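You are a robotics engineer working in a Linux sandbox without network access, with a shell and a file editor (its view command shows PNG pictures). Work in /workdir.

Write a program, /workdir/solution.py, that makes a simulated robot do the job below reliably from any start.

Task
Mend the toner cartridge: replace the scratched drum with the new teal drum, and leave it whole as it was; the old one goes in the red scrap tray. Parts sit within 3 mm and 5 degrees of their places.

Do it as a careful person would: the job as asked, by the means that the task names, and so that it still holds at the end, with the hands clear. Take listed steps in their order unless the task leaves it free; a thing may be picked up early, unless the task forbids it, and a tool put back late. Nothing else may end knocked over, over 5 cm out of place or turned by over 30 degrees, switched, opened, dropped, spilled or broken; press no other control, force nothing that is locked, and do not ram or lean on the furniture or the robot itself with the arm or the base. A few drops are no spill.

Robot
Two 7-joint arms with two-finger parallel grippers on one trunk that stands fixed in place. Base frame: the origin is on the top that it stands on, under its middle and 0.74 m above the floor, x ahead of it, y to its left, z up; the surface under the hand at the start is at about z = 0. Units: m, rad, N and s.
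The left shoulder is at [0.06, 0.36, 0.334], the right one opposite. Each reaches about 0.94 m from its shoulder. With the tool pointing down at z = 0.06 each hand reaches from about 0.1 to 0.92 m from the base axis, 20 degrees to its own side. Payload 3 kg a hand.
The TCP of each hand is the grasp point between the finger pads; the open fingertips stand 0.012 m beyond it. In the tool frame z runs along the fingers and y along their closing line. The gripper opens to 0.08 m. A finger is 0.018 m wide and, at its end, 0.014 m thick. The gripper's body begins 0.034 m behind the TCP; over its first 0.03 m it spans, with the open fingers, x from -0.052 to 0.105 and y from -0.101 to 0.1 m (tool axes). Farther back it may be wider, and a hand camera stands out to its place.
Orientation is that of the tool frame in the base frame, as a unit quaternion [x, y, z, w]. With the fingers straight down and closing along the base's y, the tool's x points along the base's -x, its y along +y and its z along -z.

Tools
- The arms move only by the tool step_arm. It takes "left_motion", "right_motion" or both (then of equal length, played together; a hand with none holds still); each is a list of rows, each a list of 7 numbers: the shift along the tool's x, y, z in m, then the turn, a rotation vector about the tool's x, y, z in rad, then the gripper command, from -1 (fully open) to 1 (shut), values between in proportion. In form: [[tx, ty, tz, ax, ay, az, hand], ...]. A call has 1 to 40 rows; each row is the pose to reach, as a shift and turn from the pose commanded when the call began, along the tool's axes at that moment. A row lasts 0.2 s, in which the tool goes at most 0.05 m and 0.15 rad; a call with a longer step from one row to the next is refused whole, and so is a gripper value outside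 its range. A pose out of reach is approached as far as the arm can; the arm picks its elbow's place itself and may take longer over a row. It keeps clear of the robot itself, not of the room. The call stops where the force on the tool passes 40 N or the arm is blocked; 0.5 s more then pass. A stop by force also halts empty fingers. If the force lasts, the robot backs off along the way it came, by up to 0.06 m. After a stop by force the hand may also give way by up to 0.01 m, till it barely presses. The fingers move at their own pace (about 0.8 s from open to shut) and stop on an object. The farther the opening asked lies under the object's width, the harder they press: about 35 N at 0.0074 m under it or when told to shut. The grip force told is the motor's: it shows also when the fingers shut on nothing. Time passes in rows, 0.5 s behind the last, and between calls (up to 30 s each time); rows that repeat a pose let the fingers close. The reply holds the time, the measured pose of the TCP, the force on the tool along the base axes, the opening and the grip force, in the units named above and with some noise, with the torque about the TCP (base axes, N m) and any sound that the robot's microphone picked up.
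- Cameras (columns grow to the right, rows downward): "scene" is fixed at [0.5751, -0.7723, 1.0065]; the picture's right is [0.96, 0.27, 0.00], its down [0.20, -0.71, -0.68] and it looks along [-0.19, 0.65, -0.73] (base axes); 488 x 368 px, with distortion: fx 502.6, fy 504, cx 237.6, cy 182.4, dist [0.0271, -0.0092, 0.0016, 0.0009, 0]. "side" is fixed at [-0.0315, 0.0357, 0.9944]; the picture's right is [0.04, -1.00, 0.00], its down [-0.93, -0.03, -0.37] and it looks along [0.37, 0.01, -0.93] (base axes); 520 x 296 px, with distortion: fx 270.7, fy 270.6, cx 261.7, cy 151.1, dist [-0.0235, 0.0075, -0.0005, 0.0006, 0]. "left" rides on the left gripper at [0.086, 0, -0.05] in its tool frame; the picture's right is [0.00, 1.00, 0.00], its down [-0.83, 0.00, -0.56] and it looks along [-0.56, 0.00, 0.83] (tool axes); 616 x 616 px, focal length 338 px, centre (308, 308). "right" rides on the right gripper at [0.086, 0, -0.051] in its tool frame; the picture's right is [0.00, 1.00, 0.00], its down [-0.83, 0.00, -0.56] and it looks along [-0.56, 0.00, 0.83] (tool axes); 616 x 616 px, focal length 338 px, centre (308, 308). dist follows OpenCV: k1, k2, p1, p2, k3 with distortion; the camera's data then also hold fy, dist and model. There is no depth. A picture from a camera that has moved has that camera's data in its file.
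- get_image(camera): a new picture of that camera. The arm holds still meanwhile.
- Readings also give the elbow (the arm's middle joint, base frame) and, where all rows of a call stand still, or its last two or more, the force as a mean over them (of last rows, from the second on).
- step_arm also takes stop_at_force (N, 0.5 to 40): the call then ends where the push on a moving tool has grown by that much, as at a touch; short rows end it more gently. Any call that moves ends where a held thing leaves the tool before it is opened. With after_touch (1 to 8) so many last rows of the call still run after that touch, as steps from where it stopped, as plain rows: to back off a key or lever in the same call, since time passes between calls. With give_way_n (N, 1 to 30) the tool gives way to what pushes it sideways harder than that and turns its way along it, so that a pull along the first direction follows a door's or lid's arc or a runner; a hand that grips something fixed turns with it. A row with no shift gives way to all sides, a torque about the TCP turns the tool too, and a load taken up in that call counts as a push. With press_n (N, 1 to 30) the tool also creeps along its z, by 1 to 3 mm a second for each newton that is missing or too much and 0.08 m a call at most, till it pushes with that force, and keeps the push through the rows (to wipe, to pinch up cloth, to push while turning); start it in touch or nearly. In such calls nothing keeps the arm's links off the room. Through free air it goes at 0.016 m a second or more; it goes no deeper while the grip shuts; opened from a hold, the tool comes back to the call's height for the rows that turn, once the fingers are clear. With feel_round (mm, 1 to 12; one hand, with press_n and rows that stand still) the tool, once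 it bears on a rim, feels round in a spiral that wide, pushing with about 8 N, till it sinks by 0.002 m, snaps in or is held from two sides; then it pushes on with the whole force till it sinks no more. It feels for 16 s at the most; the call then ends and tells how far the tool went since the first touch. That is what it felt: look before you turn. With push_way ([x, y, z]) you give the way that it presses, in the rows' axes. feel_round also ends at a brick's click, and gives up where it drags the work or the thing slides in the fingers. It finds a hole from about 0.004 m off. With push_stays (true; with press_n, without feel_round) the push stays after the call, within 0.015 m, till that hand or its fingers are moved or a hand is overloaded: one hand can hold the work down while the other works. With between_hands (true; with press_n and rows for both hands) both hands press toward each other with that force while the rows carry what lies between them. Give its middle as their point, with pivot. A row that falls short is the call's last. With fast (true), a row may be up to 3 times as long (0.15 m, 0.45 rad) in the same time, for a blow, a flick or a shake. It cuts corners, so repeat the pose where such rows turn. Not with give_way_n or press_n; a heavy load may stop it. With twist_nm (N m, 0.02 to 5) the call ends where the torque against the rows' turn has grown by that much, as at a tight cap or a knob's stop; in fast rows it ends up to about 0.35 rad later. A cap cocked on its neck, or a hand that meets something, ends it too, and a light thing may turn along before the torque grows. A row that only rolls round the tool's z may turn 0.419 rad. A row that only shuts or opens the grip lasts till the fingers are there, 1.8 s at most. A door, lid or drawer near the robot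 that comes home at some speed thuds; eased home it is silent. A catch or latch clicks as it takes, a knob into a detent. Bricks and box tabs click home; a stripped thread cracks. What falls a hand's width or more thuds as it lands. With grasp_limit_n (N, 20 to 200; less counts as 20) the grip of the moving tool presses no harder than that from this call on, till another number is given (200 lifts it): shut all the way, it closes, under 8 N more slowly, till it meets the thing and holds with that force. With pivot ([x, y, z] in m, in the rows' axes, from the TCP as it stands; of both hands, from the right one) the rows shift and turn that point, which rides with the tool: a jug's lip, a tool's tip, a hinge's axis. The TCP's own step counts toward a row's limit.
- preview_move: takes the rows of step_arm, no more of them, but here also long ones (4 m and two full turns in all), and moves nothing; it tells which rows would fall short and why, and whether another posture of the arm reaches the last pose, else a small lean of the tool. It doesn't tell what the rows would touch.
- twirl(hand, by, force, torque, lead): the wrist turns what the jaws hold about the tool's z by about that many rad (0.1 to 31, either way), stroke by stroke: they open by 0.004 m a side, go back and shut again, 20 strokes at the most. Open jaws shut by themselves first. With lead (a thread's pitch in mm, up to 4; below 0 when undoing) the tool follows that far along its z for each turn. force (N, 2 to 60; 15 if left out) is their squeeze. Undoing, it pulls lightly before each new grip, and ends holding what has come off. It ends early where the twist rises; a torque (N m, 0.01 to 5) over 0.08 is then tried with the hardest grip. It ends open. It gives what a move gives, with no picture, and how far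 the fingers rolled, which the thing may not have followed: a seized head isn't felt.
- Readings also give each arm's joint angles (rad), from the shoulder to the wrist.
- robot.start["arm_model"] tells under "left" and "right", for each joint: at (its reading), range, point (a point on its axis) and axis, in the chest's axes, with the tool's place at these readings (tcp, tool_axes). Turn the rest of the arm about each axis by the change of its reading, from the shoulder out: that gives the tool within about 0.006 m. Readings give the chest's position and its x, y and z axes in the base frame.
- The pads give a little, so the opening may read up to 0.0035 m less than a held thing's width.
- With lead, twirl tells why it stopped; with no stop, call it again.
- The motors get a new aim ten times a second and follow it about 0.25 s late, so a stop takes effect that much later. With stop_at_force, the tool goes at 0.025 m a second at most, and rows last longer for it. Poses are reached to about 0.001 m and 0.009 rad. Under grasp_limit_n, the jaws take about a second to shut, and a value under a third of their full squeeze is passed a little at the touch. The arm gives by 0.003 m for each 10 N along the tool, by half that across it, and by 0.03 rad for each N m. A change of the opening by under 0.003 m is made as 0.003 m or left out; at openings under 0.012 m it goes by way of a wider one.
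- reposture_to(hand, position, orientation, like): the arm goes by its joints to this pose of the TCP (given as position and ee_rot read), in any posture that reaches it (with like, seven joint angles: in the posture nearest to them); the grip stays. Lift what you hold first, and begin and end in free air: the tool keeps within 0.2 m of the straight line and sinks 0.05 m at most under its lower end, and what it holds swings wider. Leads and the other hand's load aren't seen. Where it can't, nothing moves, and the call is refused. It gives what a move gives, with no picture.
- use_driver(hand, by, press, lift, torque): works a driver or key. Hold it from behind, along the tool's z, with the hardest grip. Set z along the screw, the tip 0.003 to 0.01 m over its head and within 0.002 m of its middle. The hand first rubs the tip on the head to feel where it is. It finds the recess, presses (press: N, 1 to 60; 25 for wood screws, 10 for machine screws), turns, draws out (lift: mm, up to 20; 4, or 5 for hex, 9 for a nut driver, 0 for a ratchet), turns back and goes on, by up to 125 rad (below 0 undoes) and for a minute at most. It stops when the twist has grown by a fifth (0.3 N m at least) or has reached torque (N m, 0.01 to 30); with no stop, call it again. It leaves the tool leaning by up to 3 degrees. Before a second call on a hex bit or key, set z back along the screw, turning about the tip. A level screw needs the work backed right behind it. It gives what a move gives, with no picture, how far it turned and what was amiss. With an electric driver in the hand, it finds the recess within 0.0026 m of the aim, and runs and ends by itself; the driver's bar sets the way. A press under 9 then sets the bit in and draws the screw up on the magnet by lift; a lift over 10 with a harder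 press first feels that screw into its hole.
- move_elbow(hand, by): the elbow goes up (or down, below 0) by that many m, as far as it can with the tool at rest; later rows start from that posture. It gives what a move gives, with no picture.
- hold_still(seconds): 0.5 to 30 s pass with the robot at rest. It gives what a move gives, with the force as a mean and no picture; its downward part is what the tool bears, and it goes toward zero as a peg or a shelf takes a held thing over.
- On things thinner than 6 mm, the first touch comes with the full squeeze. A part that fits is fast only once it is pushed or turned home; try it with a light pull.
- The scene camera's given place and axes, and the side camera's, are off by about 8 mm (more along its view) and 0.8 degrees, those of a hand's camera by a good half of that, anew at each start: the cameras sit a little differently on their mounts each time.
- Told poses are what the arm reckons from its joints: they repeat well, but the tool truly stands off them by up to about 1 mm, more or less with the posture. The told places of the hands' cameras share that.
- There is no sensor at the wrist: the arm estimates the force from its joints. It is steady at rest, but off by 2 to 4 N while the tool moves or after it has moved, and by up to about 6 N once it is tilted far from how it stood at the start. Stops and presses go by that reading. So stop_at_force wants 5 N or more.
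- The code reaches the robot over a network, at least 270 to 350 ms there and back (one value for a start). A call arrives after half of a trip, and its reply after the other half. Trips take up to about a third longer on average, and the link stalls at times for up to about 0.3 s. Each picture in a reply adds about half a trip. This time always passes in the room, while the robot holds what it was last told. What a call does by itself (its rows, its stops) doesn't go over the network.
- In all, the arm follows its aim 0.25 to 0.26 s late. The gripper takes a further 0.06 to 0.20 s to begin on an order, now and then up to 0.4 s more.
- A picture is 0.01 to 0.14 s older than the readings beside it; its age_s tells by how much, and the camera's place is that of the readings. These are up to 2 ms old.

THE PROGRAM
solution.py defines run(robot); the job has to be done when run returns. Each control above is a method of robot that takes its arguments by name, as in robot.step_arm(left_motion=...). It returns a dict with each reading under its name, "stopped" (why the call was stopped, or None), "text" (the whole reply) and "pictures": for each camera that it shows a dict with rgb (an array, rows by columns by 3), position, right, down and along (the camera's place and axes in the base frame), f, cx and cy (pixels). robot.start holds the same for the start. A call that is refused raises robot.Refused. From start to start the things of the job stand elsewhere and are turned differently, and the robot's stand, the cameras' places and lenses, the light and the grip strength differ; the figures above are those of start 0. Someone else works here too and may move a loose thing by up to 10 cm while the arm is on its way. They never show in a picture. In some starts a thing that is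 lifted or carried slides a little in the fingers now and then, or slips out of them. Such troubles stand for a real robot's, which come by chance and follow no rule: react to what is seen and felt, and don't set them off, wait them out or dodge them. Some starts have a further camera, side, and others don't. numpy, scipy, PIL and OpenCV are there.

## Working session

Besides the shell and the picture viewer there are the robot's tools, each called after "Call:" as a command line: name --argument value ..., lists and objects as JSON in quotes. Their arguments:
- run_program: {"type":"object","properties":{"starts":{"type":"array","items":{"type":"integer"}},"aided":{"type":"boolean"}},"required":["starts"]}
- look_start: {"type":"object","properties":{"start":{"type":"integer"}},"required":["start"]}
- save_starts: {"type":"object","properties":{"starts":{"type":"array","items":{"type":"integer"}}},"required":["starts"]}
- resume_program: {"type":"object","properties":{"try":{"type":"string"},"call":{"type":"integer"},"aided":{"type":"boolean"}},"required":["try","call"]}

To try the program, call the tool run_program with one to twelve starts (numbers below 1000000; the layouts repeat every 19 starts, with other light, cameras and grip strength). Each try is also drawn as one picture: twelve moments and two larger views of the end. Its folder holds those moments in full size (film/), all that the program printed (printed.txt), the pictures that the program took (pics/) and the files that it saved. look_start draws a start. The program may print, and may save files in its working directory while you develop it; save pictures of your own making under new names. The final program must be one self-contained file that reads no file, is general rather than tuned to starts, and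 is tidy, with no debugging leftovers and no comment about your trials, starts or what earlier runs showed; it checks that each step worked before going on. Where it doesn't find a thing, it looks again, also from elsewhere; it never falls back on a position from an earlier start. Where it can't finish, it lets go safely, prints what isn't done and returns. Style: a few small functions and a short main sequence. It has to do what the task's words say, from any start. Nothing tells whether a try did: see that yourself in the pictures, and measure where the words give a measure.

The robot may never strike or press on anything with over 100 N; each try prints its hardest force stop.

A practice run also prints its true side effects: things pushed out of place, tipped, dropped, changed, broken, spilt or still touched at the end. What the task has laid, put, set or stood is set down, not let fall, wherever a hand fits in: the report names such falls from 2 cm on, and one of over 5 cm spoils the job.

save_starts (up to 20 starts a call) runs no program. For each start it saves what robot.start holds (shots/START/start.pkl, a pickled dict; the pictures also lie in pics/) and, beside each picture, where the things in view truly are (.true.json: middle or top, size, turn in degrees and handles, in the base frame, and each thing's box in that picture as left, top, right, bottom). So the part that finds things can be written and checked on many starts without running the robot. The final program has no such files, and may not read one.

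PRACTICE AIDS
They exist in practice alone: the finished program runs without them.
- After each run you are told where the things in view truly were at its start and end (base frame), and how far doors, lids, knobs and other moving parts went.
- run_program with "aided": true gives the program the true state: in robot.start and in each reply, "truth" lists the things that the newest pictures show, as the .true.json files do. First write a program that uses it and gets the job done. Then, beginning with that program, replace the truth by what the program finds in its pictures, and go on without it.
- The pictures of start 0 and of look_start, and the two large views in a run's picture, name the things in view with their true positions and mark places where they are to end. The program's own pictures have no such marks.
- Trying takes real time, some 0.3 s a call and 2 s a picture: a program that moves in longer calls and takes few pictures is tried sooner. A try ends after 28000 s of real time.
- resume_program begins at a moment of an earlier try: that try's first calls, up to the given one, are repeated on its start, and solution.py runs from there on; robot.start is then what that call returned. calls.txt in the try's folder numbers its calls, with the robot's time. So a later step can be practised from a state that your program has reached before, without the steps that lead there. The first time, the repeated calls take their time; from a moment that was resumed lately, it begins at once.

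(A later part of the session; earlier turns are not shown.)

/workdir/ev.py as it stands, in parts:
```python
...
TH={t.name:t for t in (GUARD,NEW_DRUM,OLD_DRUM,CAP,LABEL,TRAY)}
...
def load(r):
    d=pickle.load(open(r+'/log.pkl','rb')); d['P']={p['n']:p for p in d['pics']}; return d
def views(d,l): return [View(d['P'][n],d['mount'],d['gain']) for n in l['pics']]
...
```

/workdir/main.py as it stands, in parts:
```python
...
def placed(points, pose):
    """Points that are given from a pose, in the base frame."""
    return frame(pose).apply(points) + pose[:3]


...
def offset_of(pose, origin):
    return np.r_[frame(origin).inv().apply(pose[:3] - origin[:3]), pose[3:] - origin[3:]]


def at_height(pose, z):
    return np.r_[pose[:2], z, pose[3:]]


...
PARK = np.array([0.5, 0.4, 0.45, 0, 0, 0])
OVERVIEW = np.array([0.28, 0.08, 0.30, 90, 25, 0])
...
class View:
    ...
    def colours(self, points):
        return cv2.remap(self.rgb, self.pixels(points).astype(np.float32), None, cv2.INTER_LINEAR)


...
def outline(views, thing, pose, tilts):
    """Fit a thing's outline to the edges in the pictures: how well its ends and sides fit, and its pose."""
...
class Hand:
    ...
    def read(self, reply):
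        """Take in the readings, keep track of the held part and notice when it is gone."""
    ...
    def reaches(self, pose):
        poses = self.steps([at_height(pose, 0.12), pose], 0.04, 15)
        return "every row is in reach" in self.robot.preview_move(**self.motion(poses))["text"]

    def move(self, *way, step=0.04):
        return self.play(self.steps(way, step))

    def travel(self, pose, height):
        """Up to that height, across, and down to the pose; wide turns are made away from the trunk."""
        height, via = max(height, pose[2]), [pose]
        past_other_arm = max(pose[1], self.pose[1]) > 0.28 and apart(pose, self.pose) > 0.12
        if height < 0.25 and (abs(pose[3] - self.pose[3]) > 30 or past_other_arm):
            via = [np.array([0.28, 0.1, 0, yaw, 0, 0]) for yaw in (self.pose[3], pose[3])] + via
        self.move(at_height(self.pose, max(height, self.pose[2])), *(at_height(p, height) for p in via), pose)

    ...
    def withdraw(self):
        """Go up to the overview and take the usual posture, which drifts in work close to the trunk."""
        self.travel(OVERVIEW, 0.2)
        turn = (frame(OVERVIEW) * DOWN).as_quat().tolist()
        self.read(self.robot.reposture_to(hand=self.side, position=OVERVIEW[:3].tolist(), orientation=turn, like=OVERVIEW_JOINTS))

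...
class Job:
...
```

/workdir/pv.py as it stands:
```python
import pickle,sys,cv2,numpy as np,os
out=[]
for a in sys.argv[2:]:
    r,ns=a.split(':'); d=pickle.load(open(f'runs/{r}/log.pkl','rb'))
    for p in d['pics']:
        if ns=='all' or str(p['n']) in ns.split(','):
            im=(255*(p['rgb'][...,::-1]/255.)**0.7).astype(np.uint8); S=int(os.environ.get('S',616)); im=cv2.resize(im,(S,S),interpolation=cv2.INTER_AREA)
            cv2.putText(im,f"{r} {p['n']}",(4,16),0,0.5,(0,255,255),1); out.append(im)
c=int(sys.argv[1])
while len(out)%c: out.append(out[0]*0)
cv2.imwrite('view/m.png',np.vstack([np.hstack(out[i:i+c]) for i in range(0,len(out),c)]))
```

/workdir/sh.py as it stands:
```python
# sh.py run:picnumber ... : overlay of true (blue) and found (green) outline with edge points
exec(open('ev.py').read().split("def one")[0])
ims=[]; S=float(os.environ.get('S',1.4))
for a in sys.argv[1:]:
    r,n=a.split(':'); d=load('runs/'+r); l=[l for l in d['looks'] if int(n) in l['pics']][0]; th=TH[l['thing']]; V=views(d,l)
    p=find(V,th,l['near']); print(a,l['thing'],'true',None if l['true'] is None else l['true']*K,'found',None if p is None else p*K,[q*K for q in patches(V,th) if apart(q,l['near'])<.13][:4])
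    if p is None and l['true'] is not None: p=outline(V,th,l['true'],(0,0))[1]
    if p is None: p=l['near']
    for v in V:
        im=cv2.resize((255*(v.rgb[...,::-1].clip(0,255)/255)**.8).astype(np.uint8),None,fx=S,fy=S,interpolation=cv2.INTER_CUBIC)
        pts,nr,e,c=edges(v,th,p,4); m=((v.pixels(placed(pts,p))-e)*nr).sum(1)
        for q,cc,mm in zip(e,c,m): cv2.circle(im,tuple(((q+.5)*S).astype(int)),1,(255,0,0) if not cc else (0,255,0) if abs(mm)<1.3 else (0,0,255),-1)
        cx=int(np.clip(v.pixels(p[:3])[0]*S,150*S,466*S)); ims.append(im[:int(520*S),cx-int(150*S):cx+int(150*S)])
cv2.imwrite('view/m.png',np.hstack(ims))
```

```bash
cd /workdir && cat > slips.py <<'EOF'
import pickle,sys,glob,numpy as np,os
from scipy.spatial.transform import Rotation as Rot
np.set_printoptions(precision=1,suppress=True,linewidth=250)
W={'drum guard':13.3,'bearing cap':25.2,'scratched drum':22.4,'new teal drum':22.7}
for r in [r for a in sys.argv[1:] for r in sorted(glob.glob('runs/'+a+'*'))]:
    if not os.path.exists(r+'/log.pkl'): continue
    d=pickle.load(open(r+'/log.pkl','rb')); held=None; out=[]; tot=0; nc=0
    for e in d['log']:
        if 'right_position' not in e or not e.get('truth'): continue
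        p=np.array(e['right_position']); R=Rot.from_quat(e['right_ee_rot']); o=e['right_opening']*1000
        if e['stack'].endswith('grasp>jaws') and 'slide' not in e['stack'] and o>5:
            c=[t for t in e['truth'] if t['name'] in W and abs(W[t['name']]-o)<2]
            if c:
                t=min(c,key=lambda t:np.linalg.norm(t['centre']-p)); held=(t['name'],R.inv().apply(t['centre']-p),t.get('tilt',0),e['time']); nc+=1
            continue
        if held:
            if 'release' in e['stack']: tot+=e['time']-held[3]; held=None; continue
            c=[t for t in e['truth'] if t['name']==held[0]]
            if not c: continue
            t=min(c,key=lambda t:np.linalg.norm(t['centre']-p)); rel=R.inv().apply(t['centre']-p); dl=(rel-held[1])*1000
            dt=t.get('tilt',0)-held[2] if 'teal' not in held[0] and 'scr' not in held[0] else 0
            if o<W[held[0]]-6:
                out.append(f"DROP {held[0][-5:]} n{e['n']} t+{e['time']-held[3]:.0f} {e['stack'][-22:]} at{np.array(t['centre'])*1000} {t['yaw']:.0f}/{t.get('tilt',0):.0f}"); tot+=e['time']-held[3]; held=None
            elif (np.abs(dl).max()>2.2 or abs(dt)>4):
                out.append(f"slide {held[0][-5:]} n{e['n']} t+{e['time']-held[3]:.0f} {e['stack'][-22:]} d{dl} tilt{t.get('tilt',0):.0f}"); held=(held[0],rel,t.get('tilt',0),held[3])
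    print(r[5:],nc,'carries',*['\n     '+x for x in out])
EOF
python3 slips.py 032 033
```

```text
032_start0 5 carries 
     DROP  drum n175 t+4 down>hover>travel>move at[211.  53.  43.] -96/173
032_start1 1 carries 
     slide guard n82 t+12 bring>pull_off>move d[0.1 0.3 6.3] tilt0
032_start10 9 carries
032_start12 8 carries
032_start2 7 carries 
     slide  drum n144 t+9 bring>set_down>lower d[0.6 0.1 4.2] tilt15
032_start5 7 carries 
     slide g cap n76 t+20 ok>picture>travel>move d[ 0.1 -0.3  0.6] tilt10 
     slide g cap n80 t+25 down>hover>travel>move d[-0.5  0.8  2.5] tilt0
033_start0 8 carries 
     slide g cap n112 t+25 bring>set_down>feel d[ 0.2 -0.1  2.2] tilt0
033_start1 9 carries 
     slide guard n74 t+23 down>hover>travel>move d[ 5.3 -2.5  3.5] tilt16 
     slide guard n76 t+27 down>hover>travel>move d[14.1  3.8  4.5] tilt9 
     slide guard n78 t+32 ree_hand>set_down>feel d[ 2.2 -1.5 -3. ] tilt0 
     slide g cap n252 t+27 ush_home>set_down>feel d[-0.1 -0.4  2.4] tilt0
033_start12 9 carries 
     slide guard n257 t+8 down>hover>travel>move d[ 4.5 -0.   1.4] tilt24 
     slide guard n259 t+15 down>hover>travel>move d[-2.8  0.1 -0.5] tilt10 
     slide guard n261 t+20 ree_hand>set_down>feel d[-1.7 -0.2 -0.3] tilt0
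033_start13 8 carries
033_start14 8 carries 
     slide guard n45 t+23 down>hover>travel>move d[-0.1 -0.2  7.3] tilt0
033_start17 8 carries
033_start18 9 carries 
     DROP guard n255 t+4 down>hover>travel>move at[103.  80.  15.] -90/0 
     slide guard n277 t+4 down>hover>travel>move d[ 1.3 -0.   5.4] tilt0
033_start2 8 carries
033_start3 10 carries 
     slide  drum n143 t+5 down>hover>travel>move d[ 0.2 -0.5  3.2] tilt15 
     DROP  drum n179 t+4 down>hover>travel>move at[218.  37.  46.] -90/21 
     DROP  drum n215 t+2 bring>move at[219.  36.  45.] -90/4 
     slide guard n328 t+4 down>hover>travel>move d[ 0.1 -0.1  5.5] tilt0
033_start5 3 carries 
     slide g cap n110 t+8 down>hover>travel>move d[-0.4 -0.  -0.3] tilt8
033_start6 3 carries 
     slide g cap n138 t+8 down>hover>travel>move d[-0.1 -0.1 -0.2] tilt8
033_start7 7 carries
```

```bash
cd /workdir && python3 lg.py runs/033_start12 | grep "G\[" | cut -c1-200 | sed -n 2,14p; echo; python3 lg.py runs/033_start1 66 80 | cut -c1-220; echo;  python3 lg.py runs/033_start7 | grep "G\[" | cut -c1-200 | sed -n 2,14p; python3 lg.py runs/033_start7 245 272 | cut -c1-220
```

```text
43 76s bring>pull_of>feel R [157.   39.3  85.8] e[-0.   0.2  0.1] o13.3 F[ 0  0 -1] heard: pop  G[157.  40.  71.] -90/0
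45 87s bring>set_dow>hover>travel>move R [260.8 259.9  58. ] e[ 0.2 -0.1  0.2] o13.3 F[0 0 2]  G[260. 260.  43.] 0/0
46 88s bring>set_dow>hover>move R [260.5 259.6  47.6] e[-0.1 -0.4 -0.2] o13.3 F[-1  0  1]  G[260. 260.  33.] 0/0
47 92s bring>set_dow>feel R [260.1 260.2  30. ] e[-0.5  0.2  6.6] o13.3 F[-2  1  1] STOP in row 16  G[259. 261.  15.] 0/0
48 94s bring>release>jaws R [260.1 260.2  30. ] e[0. 0. 0.] o35.3 F[-2  1  1]  G[260. 261.  15.] 0/0
101 198s bring>grasp>hover>move R [148.3 175.4  78. ] e[ 0.4 -0.3  0. ] o32.0 F[0 1 1]  G[250. 326.  15.] 0/0
256 468s bring>move R [250.3 325.4  54.8] e[ 0.2 -0.6 -0.9] o13.3 F[-2  0 -5]  G[251. 326.  38.] 0/1
257 474s bring>push_ho>set_dow>hover>travel>move R [157.2  42.4 102.1] e[0.8 0.7 2.3] o13.3 F[ 0  0 -1]  N[149. -54.  34.] -92/15 C[154.  79.  46.] -92/0 C[ 143. -186.   46.] -92/0 G[157.  38.  85.] -
258 476s bring>push_ho>set_dow>hover>move R [156.8  43.2  92.8] e[0.4 1.5 3. ] o13.3 F[0 1 7]  G[157.  40.  76.] -91/20
259 482s free_ha>set_dow>hover>travel>move R [258.6 258.3  52.6] e[-0.4 -1.7 -5.3] o13.3 F[ 0 -2  3]  N[177. -67.  34.] -103/15 C[207.  63.  46.] -103/0 C[ 147. -196.   46.] -103/0 G[260. 258.  36.] 0
260 483s free_ha>set_dow>hover>move R [258.5 260.4  48.4] e[-0.5  0.4  0.5] o13.3 F[ 0 -1  4]  G[260. 261.  32.] 0/8
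261 486s free_ha>set_dow>feel R [259.2 259.9  31.3] e[ 0.2 -0.1  7.8] o13.3 F[-2 -1  1] STOP in row 14  G[259. 260.  15.] 0/0
284 527s bring>move R [259.3 259.5  56.4] e[-0.8 -0.3 -0. ] o13.3 F[-1  0 -2]  G[259. 260.  39.] 0/0

66 95s bring>grasp>hover>move R [106.   65.4  93.6] e[ 0.5  0.4 -0.4] o35.7 F[1 0 0] 
67 98s bring>grasp>feel R [105.4  64.9  72.5] e[-0.1 -0.1  0.5] o35.7 F[ 1 -1  0] 
68 100s bring>grasp>jaws R [105.6  64.9  72.7] e[0.2 0.  0.2] o13.3 F[2 0 0]  C[ 97. 198.  46.] -90/0 C[ 97. -68.  46.] -90/0 G[106.  65.  57.] -90/0 O[97. 65. 34.] -90/15 B[125.  65.  25.] -90/0
69 105s bring>pull_of>move L [162.1 177.6  81.2] e[ 1.1  0.5 -0.6] o0.0 F[2 1 0]  C[ 96. 198.  46.] -90/0 O[96. 65. 34.] -90/15
70 108s bring>pull_of>feel L [161.  176.3  67.1] e[-0.1 -0.6 11.2] o0.0 F[2 0 3] STOP in row 12 
71 110s bring>pull_of L [161.1 176.5  66.7] e[ 0.1  0.2 -0.4] o0.0 F[-1  0 25] 
72 113s bring>pull_of>feel R [105.   64.8  86.5] e[-0.5 -0.1 -0.1] o13.3 F[ 1  0 -2] heard: pop  C[ 97. 198.  46.] -90/0 G[105.  65.  71.] -90/0 O[97. 65. 34.] -90/15
73 117s bring>pull_of>move L [499.8 398.2 445.9] e[-0.2 -1.8 -4.1] o0.0 F[ 0  0 -1]  G[105.  65.  70.] -90/0
74 123s bring>set_dow>hover>travel>move R [268.1 378.9  66.2] e[ 8.  -1.1  7.5] o25.7 F[ 10 -11  12]  G[274. 379.  47.] 3/16
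75 125s bring>set_dow>hover>move R [269.1 379.6  62.7] e[ 9.  -0.4 14. ] o24.7 F[ 2 -8  1] STOP in row 5 ( G[276. 380.  44.] 1/14
76 127s free_ha>set_dow>hover>travel>move R [258.2 382.   58.7] e[-1.9  2.   0. ] o13.1 F[-1 -1 -1]  G[274. 371.  35.] -33/9
77 128s free_ha>set_dow>hover>move R [259.7 380.5  48.8] e[-0.4  0.5  0.1] o12.9 F[ 0  0 -1]  G[277. 370.  26.] -30/5
78 132s free_ha>set_dow>feel R [260.3 380.2  35.9] e[ 0.2  0.2 11.6] o12.9 F[-1 -1  0] STOP in row 13  G[279. 370.  15.] -30/0
79 134s free_ha>release>jaws R [260.  379.3  35.7] e[-0.3 -0.9 -0.2] o34.8 F[-1 -1  0]  G[278. 369.  15.] -30/0
80 135s free_ha>release>move R [260.3 379.7  75.9] e[0.3 0.4 0.2] o34.8 F[0 0 0] 

40 63s bring>grasp>jaws R [206.2  40.3  72.6] e[0. 0. 0.] o13.3 F[0 0 1]  C[197. 173.  46.] -90/0 C[197. -93.  46.] -90/0 G[206.  40.  57.] -90/0 B[226.  40.  25.] -90/0
44 75s bring>pull_of>feel R [206.3  40.   86.4] e[ 0.3 -0.1 -0.1] o13.3 F[0 0 0] heard: pop  G[206.  40.  71.] -90/0
45 80s bring>pull_of>move L [499.1 398.5 445.9] e[-1.4 -1.4 -3.9] o0.0 F[-1 -2 -2]  G[206.  40.  70.] -90/0
46 82s bring>set_dow>hover>travel>move R [105.  121.1  59.1] e[-0.   0.5  0.5] o13.3 F[-1  0  2]  G[105. 121.  43.] -90/0
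47 84s bring>set_dow>hover>move R [105.2 120.4  48.2] e[ 0.2 -0.2 -0.4] o13.3 F[0 0 1]  G[106. 120.  32.] -90/0
48 88s bring>set_dow>feel R [104.8 121.3  30.6] e[-0.2  0.7  6.4] o13.3 F[-1  0  3] STOP in row 16  G[105. 121.  15.] -90/0
49 90s bring>release>jaws R [104.8 121.2  30.6] e[ 0.  -0.1  0. ] o35.0 F[0 0 1]  G[105. 121.  15.] -91/0
249 431s bring>grasp>hover>travel>move R [104.1 120.5  64.4] e[-0.4 -0.5  1. ] o34.7 F[0 0 2]  G[ 93. 170.  15.] -91/0
250 432s bring>grasp>hover>move R [104.6 121.3  53.2] e[ 0.1  0.3 -0.2] o34.7 F[ 0 -1  2]  G[ 91. 181.  15.] -91/0
247 bring>grasp>reaches OK
248 bring>grasp>reaches OK
249 431s bring>grasp>hover>travel>move R [104.1 120.5  64.4] e[-0.4 -0.5  1. ] o34.7 F[0 0 2]  G[ 93. 170.  15.] -91/0
250 432s bring>grasp>hover>move R [104.6 121.3  53.2] e[ 0.1  0.3 -0.2] o34.7 F[ 0 -1  2]  G[ 91. 181.  15.] -91/0
251 435s bring>grasp>feel R [104.2 121.3  31.3] e[-0.3  0.3 -0.1] o34.7 F[0 0 1] 
252 437s bring>grasp>jaws R [104.3 121.2  31.4] e[ 0.1 -0.1  0.1] o0.0 F[ 0 -1  2] 
253 439s bring>grasp>release>jaws R [104.3 121.2  31.4] e[0. 0. 0.] o35.0 F[0 0 1] 
254 441s bring>grasp>release>move R [104.4 120.4  71.2] e[ 0.1 -0.8 -0.2] o35.0 F[ 0 -1  0] 
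255 444s withdra>travel>move R [281.8  79.7 299.3] e[ 1.8 -0.3 -0.7] o35.0 F[-1 -1  2] 
256 445s withdra R [279.9  80.  299.8]  o35.0 F[-1 -1  2] 
269 bring>grasp>reaches ow 3, 4, 5, 6, 7 (row 3: the arm would meet the other arm; short by 0.012 m and 0.017 rad; another posture of the arm re
270 464s withdra>travel>move R [279.5  80.8 300.9] e[-0.5  0.8  0.9] o79.9 F[ 0 -1  2] 
271 465s withdra R [279.9  79.9 299.5]  o79.9 F[ 0 -1  2] 
```

```bash
cd /workdir && S=520 python3 pv.py 3 033_start12:15,247,249 033_start1:15 033_start7:266,268
```

```text
(no output)
```

View /workdir/view/m.png

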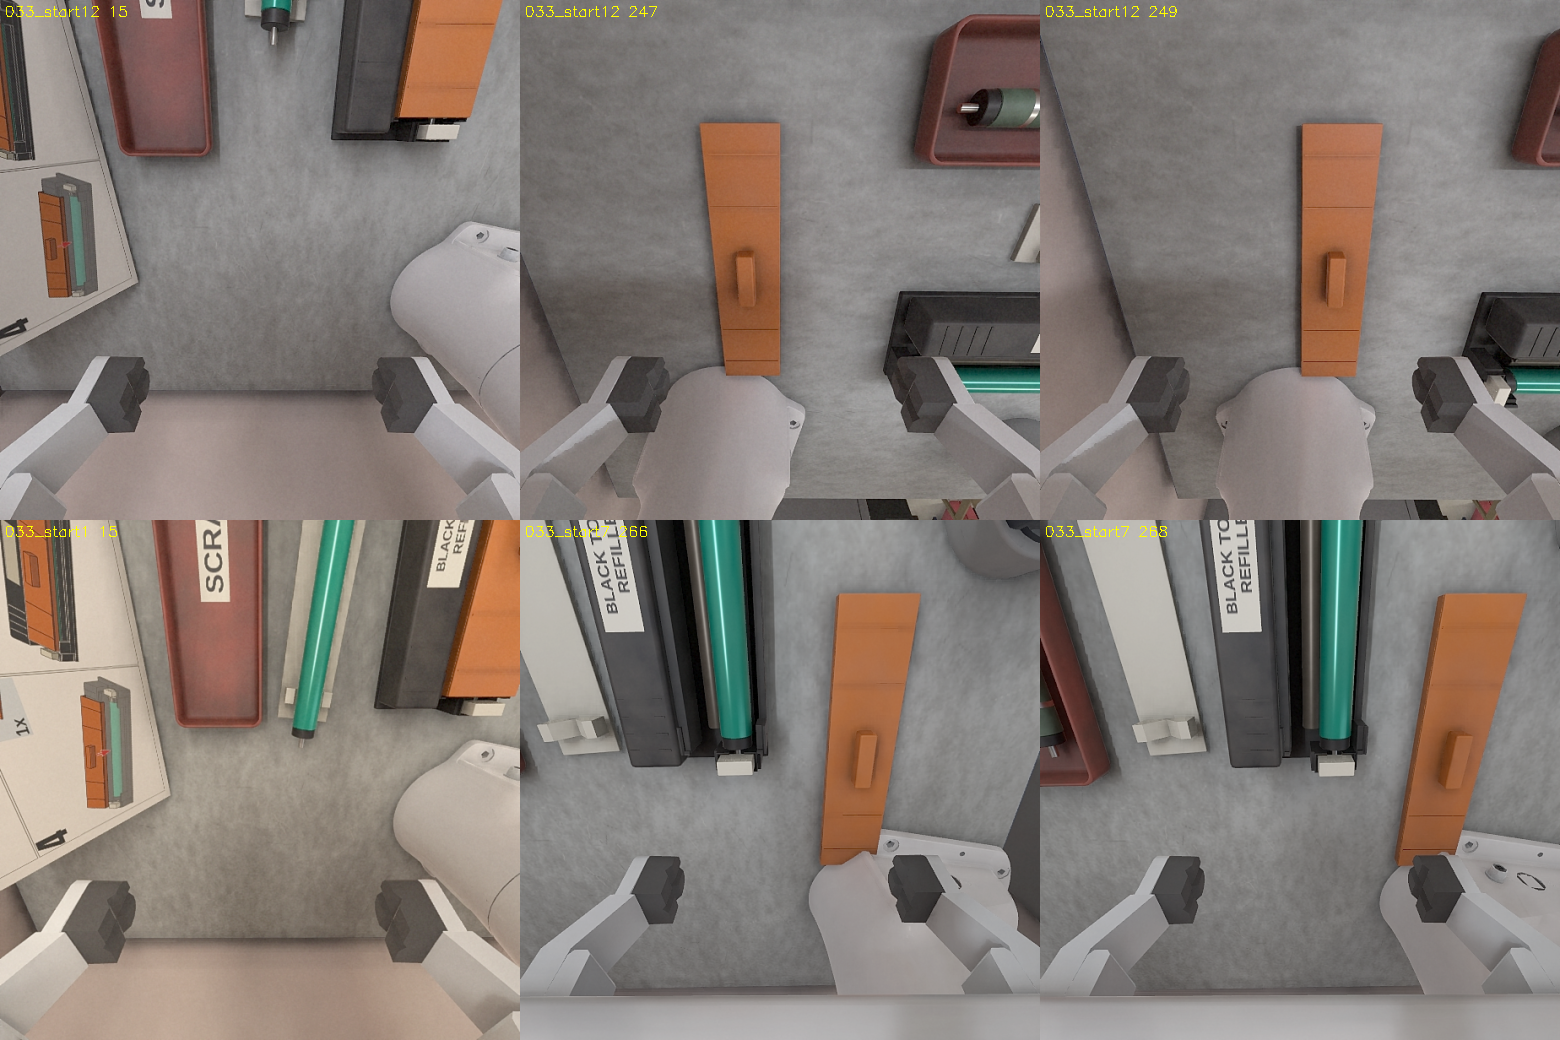

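```bash
cd /workdir && python3 lg.py runs/033_start1 240 262 | cut -c1-200; python3 lg.py runs/033_start13 | grep -B3 -A1 "STOP in row.*\|grasp>release>jaws" | sed -n '/ 1[6-9][0-9] \|^1[6-9][0-9] \|^20[0-9] /p' | cut -c1-200; S=1 python3 sh.py 033_start1:35 033_start1:94
```

```text
240 408s bring>grasp>hover>move R [157. 167.  88.] e[-0.8  0.3 -0.3] o31.8 F[0 0 0] 
241 410s bring>grasp>feel R [157.9 169.4  67. ] e[0.1 0.4 0.5] o31.8 F[ 0 -1  1] 
242 412s bring>grasp>jaws R [158.2 169.3  67. ] e[ 0.3 -0.1  0. ] o25.3 F[ 0 -2  1] 
243 414s bring>move R [158.1 168.9  91.6] e[-0.1 -0.4 -0.4] o25.3 F[-1  0  0]  C[158. 166.  84.] -90/0
244 415s bring>push_ho>set_dow>hover>travel>move R [ 97.4 201.4  84.3] e[ 0.4 -0.3 -0.2] o25.3 F[-1  0  0]  C[ 98. 199.  76.] -90/1
245 417s bring>push_ho>set_dow>hover>move R [ 96.4 202.   74.6] e[-0.6  0.3  0.1] o25.3 F[-1 -2  0]  C[ 97. 199.  67.] -90/1
246 423s bring>push_ho>set_dow>feel R [ 97.3 202.5  55.8] e[ 0.3  0.8 15.3] o25.3 F[0 0 0] STOP in row 23  C[ 97. 200.  48.] -90/1 C[158. -33.  59.] -90/0
247 424s bring>push_ho>set_dow>hover>travel>move R [ 96.9 203.2  83.3] e[-0.1 -0.5 -1.2] o25.3 F[ 1  0 -1]  C[ 97. 200.  75.] -91/0
248 426s bring>push_ho>set_dow>hover>move R [ 96.4 203.7  75.1] e[-0.6  0.   0.6] o25.3 F[0 0 1]  C[ 97. 201.  67.] -90/1
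249 430s bring>push_ho>set_dow>feel R [ 97.9 204.8  60.7] e[ 0.9  1.1 20.2] o25.2 F[ 0 -1  2] STOP in row 20  C[ 98. 202.  51.] -90/0
250 432s bring>push_ho>set_dow>hover>travel>move R [ 97.8 199.1  83.7] e[ 0.8 -0.6 -0.8] o25.2 F[ 0 -1  0]  C[ 98. 196.  74.] -90/1
251 433s bring>push_ho>set_dow>hover>move R [ 96.9 199.2  74.6] e[-0.1 -0.5  0.1] o25.2 F[0 0 0]  C[ 97. 196.  65.] -90/1
252 439s bring>push_ho>set_dow>feel R [ 96.7 200.9  56.4] e[-0.3  1.2 15.9] o25.2 F[-1  0  4] heard: snap STOP in row 22  N[98. 65. 34.] -90/15 C[ 97. 198.  46.] -90/0 C[158. -34.  59.] -90/0 B[126.  
253 440s bring>release>jaws R [ 96.7 200.9  56.4] e[0. 0. 0.] o32.1 F[-1  1  1]  N[97. 65. 34.] -90/15
254 442s bring>release>move R [ 96.5 200.3  96.4] e[-0.2 -0.6 -0. ] o32.1 F[ 1 -1 -1] 
255 443s withdra>travel>move R [ 96.7 200.4 176.9] e[-183.3  120.4 -123.1] o32.1 F[ 0  0 -2] 
256 446s withdra R [280.2  79.3 300.4]  o32.1 F[ 0 -1 -1] 
174 bring>grasp>reaches OK
175 318s bring>grasp>hover>travel>move R [126.    3.9  49.1] e[-0.2  1.1 -0.6] o31.0 F[ 0 -1  0] 
176 320s bring>grasp>hover>move R [126.5   2.7  40. ] e[ 0.3 -0.1  0.3] o31.0 F[ 0 -1  0] 
177 321s bring>grasp>feel R [125.4   2.8  38.1] e[ 6.7 -0.8 19.1] o31.0 F[-1 -1 -1] STOP in row 3 ( C[258. 140.  59.] -89/0 B[226.  40.  25.] -90/0
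178 323s bring>grasp>release>jaws R [125.5   2.9  38.1] e[0.1 0.1 0. ] o31.0 F[-1 -1 -1] 
179 324s bring>grasp>release>move R [125.3   2.9  78.3] e[-0.2 -0.   0.2] o31.0 F[ 0  0 -1] 
197 bring>grasp>reaches OK
198 345s bring>grasp>hover>travel>move R [128.4  33.9  49.5] e[-0.8  1.1 -0.1] o31.5 F[0 0 0] 
199 347s bring>grasp>hover>move R [129.5  32.8  41.6] e[0.3 0.  2. ] o31.5 F[-3  0  5]  C[259. 140.  59.] -89/0 C[260. -59.  59.] -90/0
200 348s bring>grasp>feel R [129.3  33.5  40.9] e[ 7.6 -0.  22. ] o31.5 F[0 0 0] STOP in row 3 (
201 350s bring>grasp>release>jaws R [129.1  33.5  41. ] e[-0.2  0.   0.1] o31.5 F[0 0 0] 
202 351s bring>grasp>release>move R [129.1  33.2  81.3] e[ 0.  -0.3  0.3] o31.5 F[0 0 0] 
033_start1:35 cartridge true [159.2  90.   49.8  90.    0.    0. ] found None [array([158.8,  89.6,  49.8,  90.1,   0. ,   0. ]), array([231.4,  13.3,  49.8, 179.9,   0. ,   0. ]), array([215.9,  12.9,  49.8,   0. ,   0. ,   0. ]), array([158.7,  82.3,  49.8,  90.1,   0. ,   0. ])]
033_start1:94 cartridge true [157.2  65.   49.8  90.    0.    0. ] found None [array([157.9,  64.9,  49.8,  90.1,   0. ,   0. ]), array([157.9,  57.1,  49.8,  90.2,   0. ,   0. ])]
```

View /workdir/view/m.png

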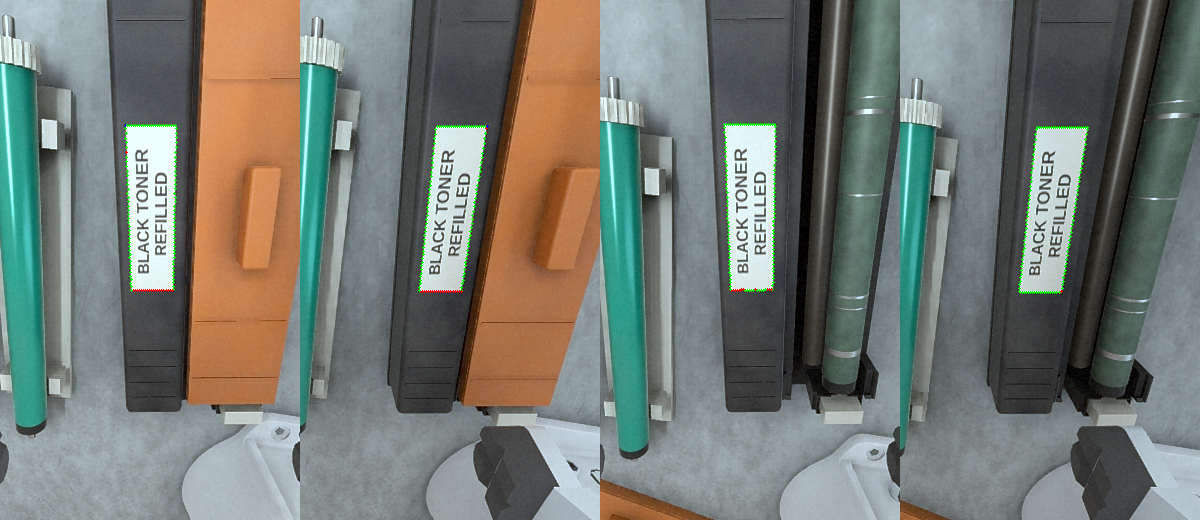

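```bash
cd /workdir && cat > zz.py <<'EOF'
exec(open('ev.py').read().split("def one")[0])
def one(r):
    cv2.setNumThreads(1)
    d=load(r); o={}
    for l in d['looks']:
        if l['true'] is None or l['tilt']>2 and 'drum' not in l['thing']: continue
        th=TH[l['thing']]
        if len(o.get(l['thing'],[]))>=3: continue
        f,p=outline(views(d,l),th._replace(levels=(0,1)),l['true'],(0,0))
        if f>0.6: o.setdefault(l['thing'],[]).append((offset_of(p,l['true'])*K)[:3])
    return r[5:]+' '+str(d['mount']*1000)+' '+' '.join(f"{k[:5]}{np.mean(o[k],0)}" for k in ('cartridge','cap','new drum','guard') if k in o)
if __name__=='__main__':
    R=[r for a in sys.argv[1:] for r in sorted(glob.glob('runs/'+a+'*')) if os.path.exists(r+'/log.pkl')]
    with Pool(2) as P: print('\n'.join(P.map(one,R)))
EOF
OMP_NUM_THREADS=1 python3 zz.py 032 033
```

```text
032_start0 [ 1.6  2.1  2.9 -5.6  5.7 -2.4] cartr[ 0.5 -0.6 -0.2] cap[ 0.4 -0.4 -0.9] new d[ 1.  -0.3  1.7] guard[0.  0.3 0.8]
032_start1 [ 1.5  0.   8.4  5.9 -0.1  2.1] cartr[-0.4  0.3 -1.3] new d[-0.4  0.1 -0.5]
032_start10 [ 4.5  3.6  3.6  6.7 10.2 11. ] cartr[ 0.8 -0.9 -0.5] cap[ 0.3 -0.2 -0.6] new d[ 0.6  0.  -0. ] guard[ 0.7 -0.1  1. ]
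032_start12 [-0.6 -1.3  0.5 -1.5  1.8 -2. ] cartr[-0.3 -1.2 -0.4] cap[-0.1 -1.  -0.5] new d[-0.1 -1.2  0. ] guard[-0.8 -0.   1.2]
032_start2 [ 0.   0.6 -8.5 -5.6 -9.   8.3] cartr[-0.2  0.1  0.2] cap[-0.6 -0.1 -0.1] new d[-0.2 -0.2  0.4] guard[-0.3  1.   1.6]
032_start5 [ 5.9 -0.9  0.8  7.7 -8.9 -0.5] cartr[ 0.7 -0.1 -1.1] cap[ 0.4  0.2 -1.7] new d[ 0.9 -0.4 -1.2] guard[ 5.1 -1.2 -2.3]
033_start0 [ 1.6  1.9  2.9 -6.1  5.9 -3.2] cartr[ 0.3 -0.8 -0. ] cap[ 0.   0.  -0.5] new d[ 0.6 -0.3 -0.1] guard[ 0.1 -0.1  0.8]
033_start1 [ 1.6 -0.3  9.   5.4 -0.1  2. ] cartr[-0.1  0.2 -2. ] cap[-0.2  0.2 -2. ] new d[-0.3  0.3 -1.3] guard[0.3 0.3 0.3]
033_start12 [-0.6 -1.4  0.6 -1.7  1.9 -2.6] cartr[-0.2 -1.5 -0.3] cap[-0.4 -0.8 -0.6] new d[ 0.1 -1.1  0. ] guard[-0.9  0.3  0.9]
033_start13 [-1.7 -3.3  3.4 -2.5 -3.  -2.3] cartr[ 1.  -0.   0.3] cap[ 0.7 -0.1 -0.1] new d[ 0.8  0.3 -0.5] guard[ 0.6 -1.   1.9]
033_start14 [-2.1  1.2 -3.4  0.4 -3.4 -7. ] cartr[ 0.1 -0.2 -0.2] cap[ 0.  -0.3 -1. ] new d[ 0.4 -0.2 -0. ] guard[ 0.4 -0.4  0.9]
033_start17 [ 1.5 -6.   8.  -1.5 10.4  3.6] cartr[ 0.2 -0.8 -0.4] cap[-0.3  0.2 -1. ] new d[-0.3 -0.3 -0.5] guard[ 1.8  0.3 -0.4]
033_start18 [ 0.2  0.5 -1.6  3.7 -4.6  8.8] cartr[ 0.2 -1.3 -1.5] cap[-0.3 -0.7 -1.5] new d[-0.  -0.2 -0.9] guard[-0.   0.4  0.4]
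033_start2 [ 0.3  0.7 -8.5 -5.5 -9.9 10.4] cartr[-0.2  0.1 -0.1] cap[-0.   0.2 -0. ] new d[-0.5 -0.1  0.3] guard[-0.3  0.4  1.4]
033_start3 [-1.2  1.4  5.  -0.1  1.6 -2.9] cartr[-0.2  0.1 -0.7] cap[-0.5  0.4 -0.9] new d[-0.8  0.3 -2.2] guard[0.2 0.7 0.9]
033_start5 [ 5.9 -0.8  0.5  7.8 -9.  -1.7] cartr[ 0.9  0.1 -0.8] cap[ 0.3  0.  -1. ] new d[ 0.6 -0.6 -0.5] guard[1.  0.2 0.8]
033_start6 [ 2.   0.8  7.8  3.3 -8.8 -1.2] cartr[ 0.2 -0.2 -0.7] cap[-0.1 -0.1 -2.1] new d[ 0.5  0.3 -1.2] guard[1.4 0.4 0.1]
033_start7 [-2.9  2.8 -8.9 -3.1  2.7  3.2] cartr[-0.2  0.4 -0.6] cap[-0.4  0.4  0.1] new d[-0.   0.1  0. ] guard[-0.1  0.5  1.3]
```

```bash
cd /workdir && python3 lg.py runs/033_start3 175 250 | grep -v "reaches\|withdra" | cut -c1-230; python3 lg.py runs/032_start0 174 177 | cut -c1-230; python3 lg.py runs/033_start1 275 312 | grep -v "reaches\|withdra" | cut -c1-200
```

```text
175 311s bring>grasp>hover>move R [329.4  18.8  54.7] e[-0.3  0.2  0.3] o31.0 F[ 0 -2  3] 
176 314s bring>grasp>feel R [329.6  18.3  32.5] e[-0.1 -0.3  0.1] o31.0 F[1 0 4] 
177 316s bring>grasp>jaws R [329.6  18.2  32.3] e[ 0.  -0.1 -0.2] o22.9 F[1 0 4] 
178 318s bring>move R [329.8  18.   57. ] e[ 0.2 -0.2 -0.3] o22.9 F[1 1 0]  N[330.  19.  51.] -95/0
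179 320s bring>push_ho>set_dow>hover>travel>move R [193.6  39.6  72.9] e[-1.2  0.3  4.5] o0.0 F[ 2 -1  2] STOP in row 7 ( N[218.  37.  46.] -90/21
192 339s bring>grasp>hover>travel>move R [217.3  39.5  85.1] e[-0.3  0.3  0.5] o31.0 F[ 0 -2  4] 
193 340s bring>grasp>hover>move R [218.   39.1  74. ] e[ 0.4 -0.1 -0.6] o31.0 F[ 2 -1  3] 
194 342s bring>grasp>feel R [217.6  38.4  62.7] e[ 0.   0.9 10. ] o31.0 F[ 1 -1  5] STOP in row 7 ( C[257. 141.  59.] -90/0
195 344s bring>grasp>release>jaws R [217.6  38.4  62.7] e[0. 0. 0.] o31.0 F[ 1 -1  4] 
196 346s bring>grasp>release>move R [217.6  37.6 103. ] e[ 0.  -0.8  0.3] o31.0 F[1 0 0] 
211 364s bring>grasp>hover>travel>move R [207.8  38.6  81.6] e[-0.5 -0.2 -0.8] o31.3 F[3 0 3] 
212 366s bring>grasp>hover>move R [208.7  38.8  72.4] e[0.4 0.  0. ] o31.3 F[ 2 -1  5] 
213 368s bring>grasp>feel R [214.6  38.1  55.3] e[-1.3  0.7  3.5] o31.6 F[-1 -3 14] 
214 370s bring>grasp>jaws R [216.2  38.   55.6] e[ 1.6 -0.1  0.3] o22.6 F[ 1 -2 14]  N[219.  37.  47.] -90/26 C[258. 141.  59.] -91/0 C[257. -59.  59.] -91/0 B[225.  40.  25.] -90/0
215 372s bring>move R [216.2  37.3  77.2] e[ 0.  -0.7 -3.4] o0.0 F[4 1 3] STOP in row 6 ( N[219.  36.  45.] -90/4
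228 391s bring>grasp>hover>travel>move R [219.5  38.4  84. ] e[0.4 0.  0.1] o30.7 F[1 0 4] 
229 392s bring>grasp>hover>move R [219.1  38.8  74.3] e[0.  0.4 0.4] o30.7 F[ 0 -1  4] 
230 395s bring>grasp>feel R [219.3  37.3  63.1] e[ 0.2  0.5 11.1] o30.7 F[ 2 -1  4] STOP in row 7 ( N[219.  37.  45.] -90/4 C[259. 141.  59.] -91/0 C[257. -58.  59.] -91/0 B[226.  41.  25.] -90/0
231 396s bring>grasp>release>jaws R [219.3  37.2  63.1] e[ 0.  -0.1  0. ] o30.7 F[ 1 -2  5] 
232 398s bring>grasp>release>move R [219.2  36.8 102.8] e[-0.1 -0.4 -0.3] o30.7 F[ 1 -1  1] 
247 417s bring>grasp>hover>travel>move R [209.5  38.4  81.3] e[-0.2 -0.4 -0.9] o31.0 F[0 0 3] 
248 419s bring>grasp>hover>move R [210.   39.1  72.6] e[0.3 0.3 0.4] o31.0 F[1 0 4] 
249 421s bring>grasp>feel R [215.6  37.9  55.5] e[-1.7  0.5  3.9] o31.0 F[1 0 5] STOP in row 8 ( N[220.  37.  45.] -90/4 C[259. 142.  59.] -91/0
250 423s bring>grasp>jaws R [215.7  37.9  55.5] e[0.1 0.  0. ] o22.3 F[3 0 4]  N[219.  37.  45.] -90/4
174 300s bring>move R [338.5  96.7  57.8] e[0.4 0.  0.5] o23.0 F[-1  1 -3]  N[339.  96.  52.] -84/0
175 302s bring>push_ho>set_dow>hover>travel>move R [198.7  41.5  79.8] e[-0.2  0.7 12. ] o0.0 F[-1  1  1] STOP in row 7 ( N[211.  53.  43.] -96/173 C[264. 140.  59.] -90/0 C[273. -61.  59.] -94/0
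275 477s bring>push_ho>set_dow>hover>travel>move R [ 96.8 -70.8  67.9] e[  0.   -1.7 -15.5] o25.3 F[-1  0 -1]  N[98. 66. 34.] -90/15 C[ 97. 199.  46.] -90/0 C[ 97. -67.  61.] -90/0 B[126.  66.  25.] -
276 478s bring>push_ho>set_dow>hover>move R [ 96.9 -69.4  73.1] e[ 0.1 -0.3 -0.3] o25.3 F[ 1  1 -1]  C[ 97. -66.  66.] -90/0
277 482s bring>push_ho>set_dow>feel R [ 97.6 -68.9  57.3] e[ 0.8  0.2 17.9] o25.3 F[ 0 -2  6] STOP in row 16  C[ 97. -65.  51.] -90/0
278 485s bring>push_ho>set_dow>hover>travel>move R [ 96.4 -72.5  82.9] e[-0.4  0.6 -0.5] o25.3 F[-1 -2  0]  C[ 96. -69.  76.] -90/1
279 486s bring>push_ho>set_dow>hover>move R [ 96.1 -72.9  73.5] e[-0.7  0.2  0.1] o25.3 F[0 0 0]  C[ 96. -70.  67.] -90/0
280 488s bring>push_ho>set_dow>feel R [ 96.9 -73.2  70.9] e[ 0.1 -0.1 31.5] o25.3 F[1 0 0]  C[ 97. -70.  64.] -89/0
281 491s free_ha>set_dow>hover>travel>move R [158.9 -38.   96.3] e[ 1.  -0.1 -0.1] o25.3 F[-1  0 -2]  C[159. -35.  90.] -90/0
282 492s free_ha>set_dow>hover>move R [158.  -38.   86.2] e[ 0.1 -0.1 -0.2] o25.3 F[ 1  0 -2]  C[158. -35.  79.] -90/0
283 496s free_ha>set_dow>feel R [157.5 -38.1  65.9] e[-0.4 -0.2  3.9] o25.3 F[-1 -1  1] STOP in row 16  C[157. -35.  59.] -90/0
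284 498s free_ha>release>jaws R [157.5 -38.1  65.8] e[ 0.   0.  -0.1] o32.3 F[-1 -1  0] 
285 500s free_ha>release>move R [156.8 -38.  105.6] e[-0.7  0.1 -0.2] o32.3 F[-1  0 -2] 
298 520s bring>grasp>hover>travel>move R [157.1 -38.7  99.3] e[-0.4 -0.3  0.1] o32.0 F[-1  0  0] 
299 522s bring>grasp>hover>move R [157.7 -37.7  88.5] e[ 0.2  0.7 -0.7] o32.0 F[-2 -1  0] 
300 524s bring>grasp>feel R [157.1 -38.4  67.5] e[-0.4 -0.   0.3] o32.0 F[-1 -2  0] 
301 526s bring>grasp>jaws R [157.2 -38.5  67.5] e[ 0.1 -0.1  0. ] o25.3 F[-1 -2  0] 
302 528s bring>move R [157.5 -38.7  92.7] e[ 0.3 -0.2  0.2] o25.3 F[ 1 -2  0]  C[157. -35.  84.] -90/0
303 530s bring>push_ho>set_dow>hover>travel>move R [ 96.7 -70.4  84.1] e[-0.3  0.3 -0.2] o25.3 F[ 1  0 -1]  C[ 97. -67.  76.] -91/0
304 532s bring>push_ho>set_dow>hover>move R [ 97.5 -70.7  74.2] e[ 0.5  0.  -0.1] o25.3 F[ 0 -2  0]  C[ 98. -67.  66.] -90/0
305 536s bring>push_ho>set_dow>feel R [ 97.1 -71.3  54.7] e[ 0.1 -0.6 14.4] o25.3 F[ 0 -2  1] heard: snap STOP in row 17  N[97. 66. 34.] -90/15 C[ 97. -67.  46.] -91/0 B[125.  66.  25.] -90/0
306 538s bring>release>jaws R [ 97.  -71.3  54.7] e[-0.1  0.   0. ] o32.3 F[ 0 -2  0] 
307 541s bring>release>move R [ 96.7 -71.1  94.3] e[-0.3  0.2 -0.4] o32.3 F[ 1  0 -1] 
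```

```bash
cd /workdir && cat > exp_reach.py <<'EOF'

def run(robot):
    job = Job(robot); R, L = job.right, job.left
    for hand in (L, R): hand.move(at_height(hand.pose, 0.4))
    L.width = 0; L.move(PARK); R.travel(OVERVIEW, 0.4); R.withdraw()
    R.move(np.array([0.22, 0.1, 0.175, 90, 10, 0])); R.width = 0.032
    def ok(p): return R.reaches(np.array(p, float))
    out = []
    for name, ys in (("left", np.arange(0.16, 0.29, 0.01)), ("right", np.arange(-0.12, -0.015, 0.01))):
        out.append(f"{name} y={ys[0]:.2f}..{ys[-1]:.2f}")
        for x in (0.098, 0.113, 0.148, 0.198):
            row = []
            for lean in ((0, -6, -12) if name == "left" else (-12, -6, 0, 6, 12)):
                row.append(f"{lean:3d}:" + "".join("#" if ok((x, y, 0.056, 90, lean, 0)) else "." for y in ys))
            out.append(f"x={x} " + " ".join(row))
    print("\n".join(out))
EOF
cat main.py exp_reach.py > solution.py
```

```text
(no output)
```

Call:
run_program --starts '[1]' --aided true

```text
start 1: the program ran to its end; ended at 148 s after 383 calls; force stops 0; side effects: none; picture: runs/034_start1/film.png
truly, at the start (base frame, m): new teal drum middle [0.242, 0.133, 0.026], turned -96.0 degrees; bearing cap middle [0.098, 0.223, 0.046], turned -90.0 degrees; bearing cap middle [0.098, -0.043, 0.046], turned -90.0 degrees; drum guard middle [0.107, 0.09, 0.057], turned -90.0 degrees; scratched drum middle [0.098, 0.09, 0.034], turned -90.0 degrees; tray top [0.338, 0.09, 0.004], turned -90.0 degrees; cartridge leaflet middle [0.511, 0.126, 0.133], turned -87.0 degrees; red scrap tray middle [0.338, 0.09, 0.015], turned -90.0 degrees
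truly, at the end (base frame, m): new teal drum middle [0.242, 0.133, 0.026], turned -96.0 degrees; bearing cap middle [0.098, 0.223, 0.046], turned -90.0 degrees; bearing cap middle [0.098, -0.043, 0.046], turned -90.0 degrees; drum guard middle [0.107, 0.09, 0.057], turned -90.0 degrees; scratched drum middle [0.098, 0.09, 0.034], turned -90.0 degrees; tray top [0.338, 0.09, 0.004], turned -90.0 degrees; refilled toner cartridge middle [0.127, 0.09, 0.025], turned -90.0 degrees; drum cradle middle [0.242, 0.133, 0.012], turned -96.0 degrees; red scrap tray middle [0.338, 0.09, 0.015], turned -90.0 degrees; zero key cap middle [0.192, -0.15, 0.014], turned -90.0 degrees; cartridge leaflet middle [0.511, 0.126, 0.133], turned -87.0 degrees; six key cap middle [0.234, -0.158, 0.014], turned -90.0 degrees; back key cap middle [0.15, -0.158, 0.014], turned -90.0 degrees; lock key cap middle [0.234, -0.2, 0.014], turned -90.0 degrees; minus key cap middle [0.192, -0.2, 0.014], turned -90.0 degrees; key drying rack middle [0.196, -0.2, 0.007], turned -90.0 degrees
left y=0.16..0.28
x=0.098   0:####.........  -6:######....... -12:######.......
x=0.113   0:######.......  -6:######....... -12:#######......
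x=0.148   0:########.....  -6:########..... -12:#########....
x=0.198   0:#########....  -6:##########... -12:##########...
right y=-0.12..-0.02
x=0.098 -12:...........  -6:......##...   0:...#..##...   6:#######....  12:#######....
x=0.113 -12:.......#...  -6:.....####..   0:..##.###...   6:########...  12:########...
x=0.148 -12:....#######  -6:...########   0:.##.#######   6:###########  12:###########
x=0.198 -12:..#########  -6:###########   0:#.#########   6:###########  12:###########
```

```bash
cd /workdir && python3 - <<'EOF'
exec(open('ev.py').read().split("def one")[0])
# measure the guard's tab (top face) in a few looks
d=load('runs/033_start12')
l=[l for l in d['looks'] if 247 in l['pics']][0]; V=views(d,l); t=l['true']
ims=[]
for v in V:
    g=np.mgrid[-0.04:0.04:0.0001,-0.02:0.02:0.0001].T
    P=placed(np.dstack([g,0*g[...,0]+0.0245]).reshape(-1,3),t).reshape(*g.shape[:2],3)
    im=v.colours(P)[...,::-1]; im=((im-im.min())/(im.max()-im.min())*255).astype(np.uint8).copy()
    for x in range(0,800,100): cv2.line(im,(x,0),(x,20),(255,255,0),1)
    ims.append(im[100:300] if 0 else im)
cv2.imwrite('view/m.png',np.vstack(ims)[::2,::2]); print(t)
EOF
```

```text
[  0.2   0.3   0.  180.    0.    0. ]
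```

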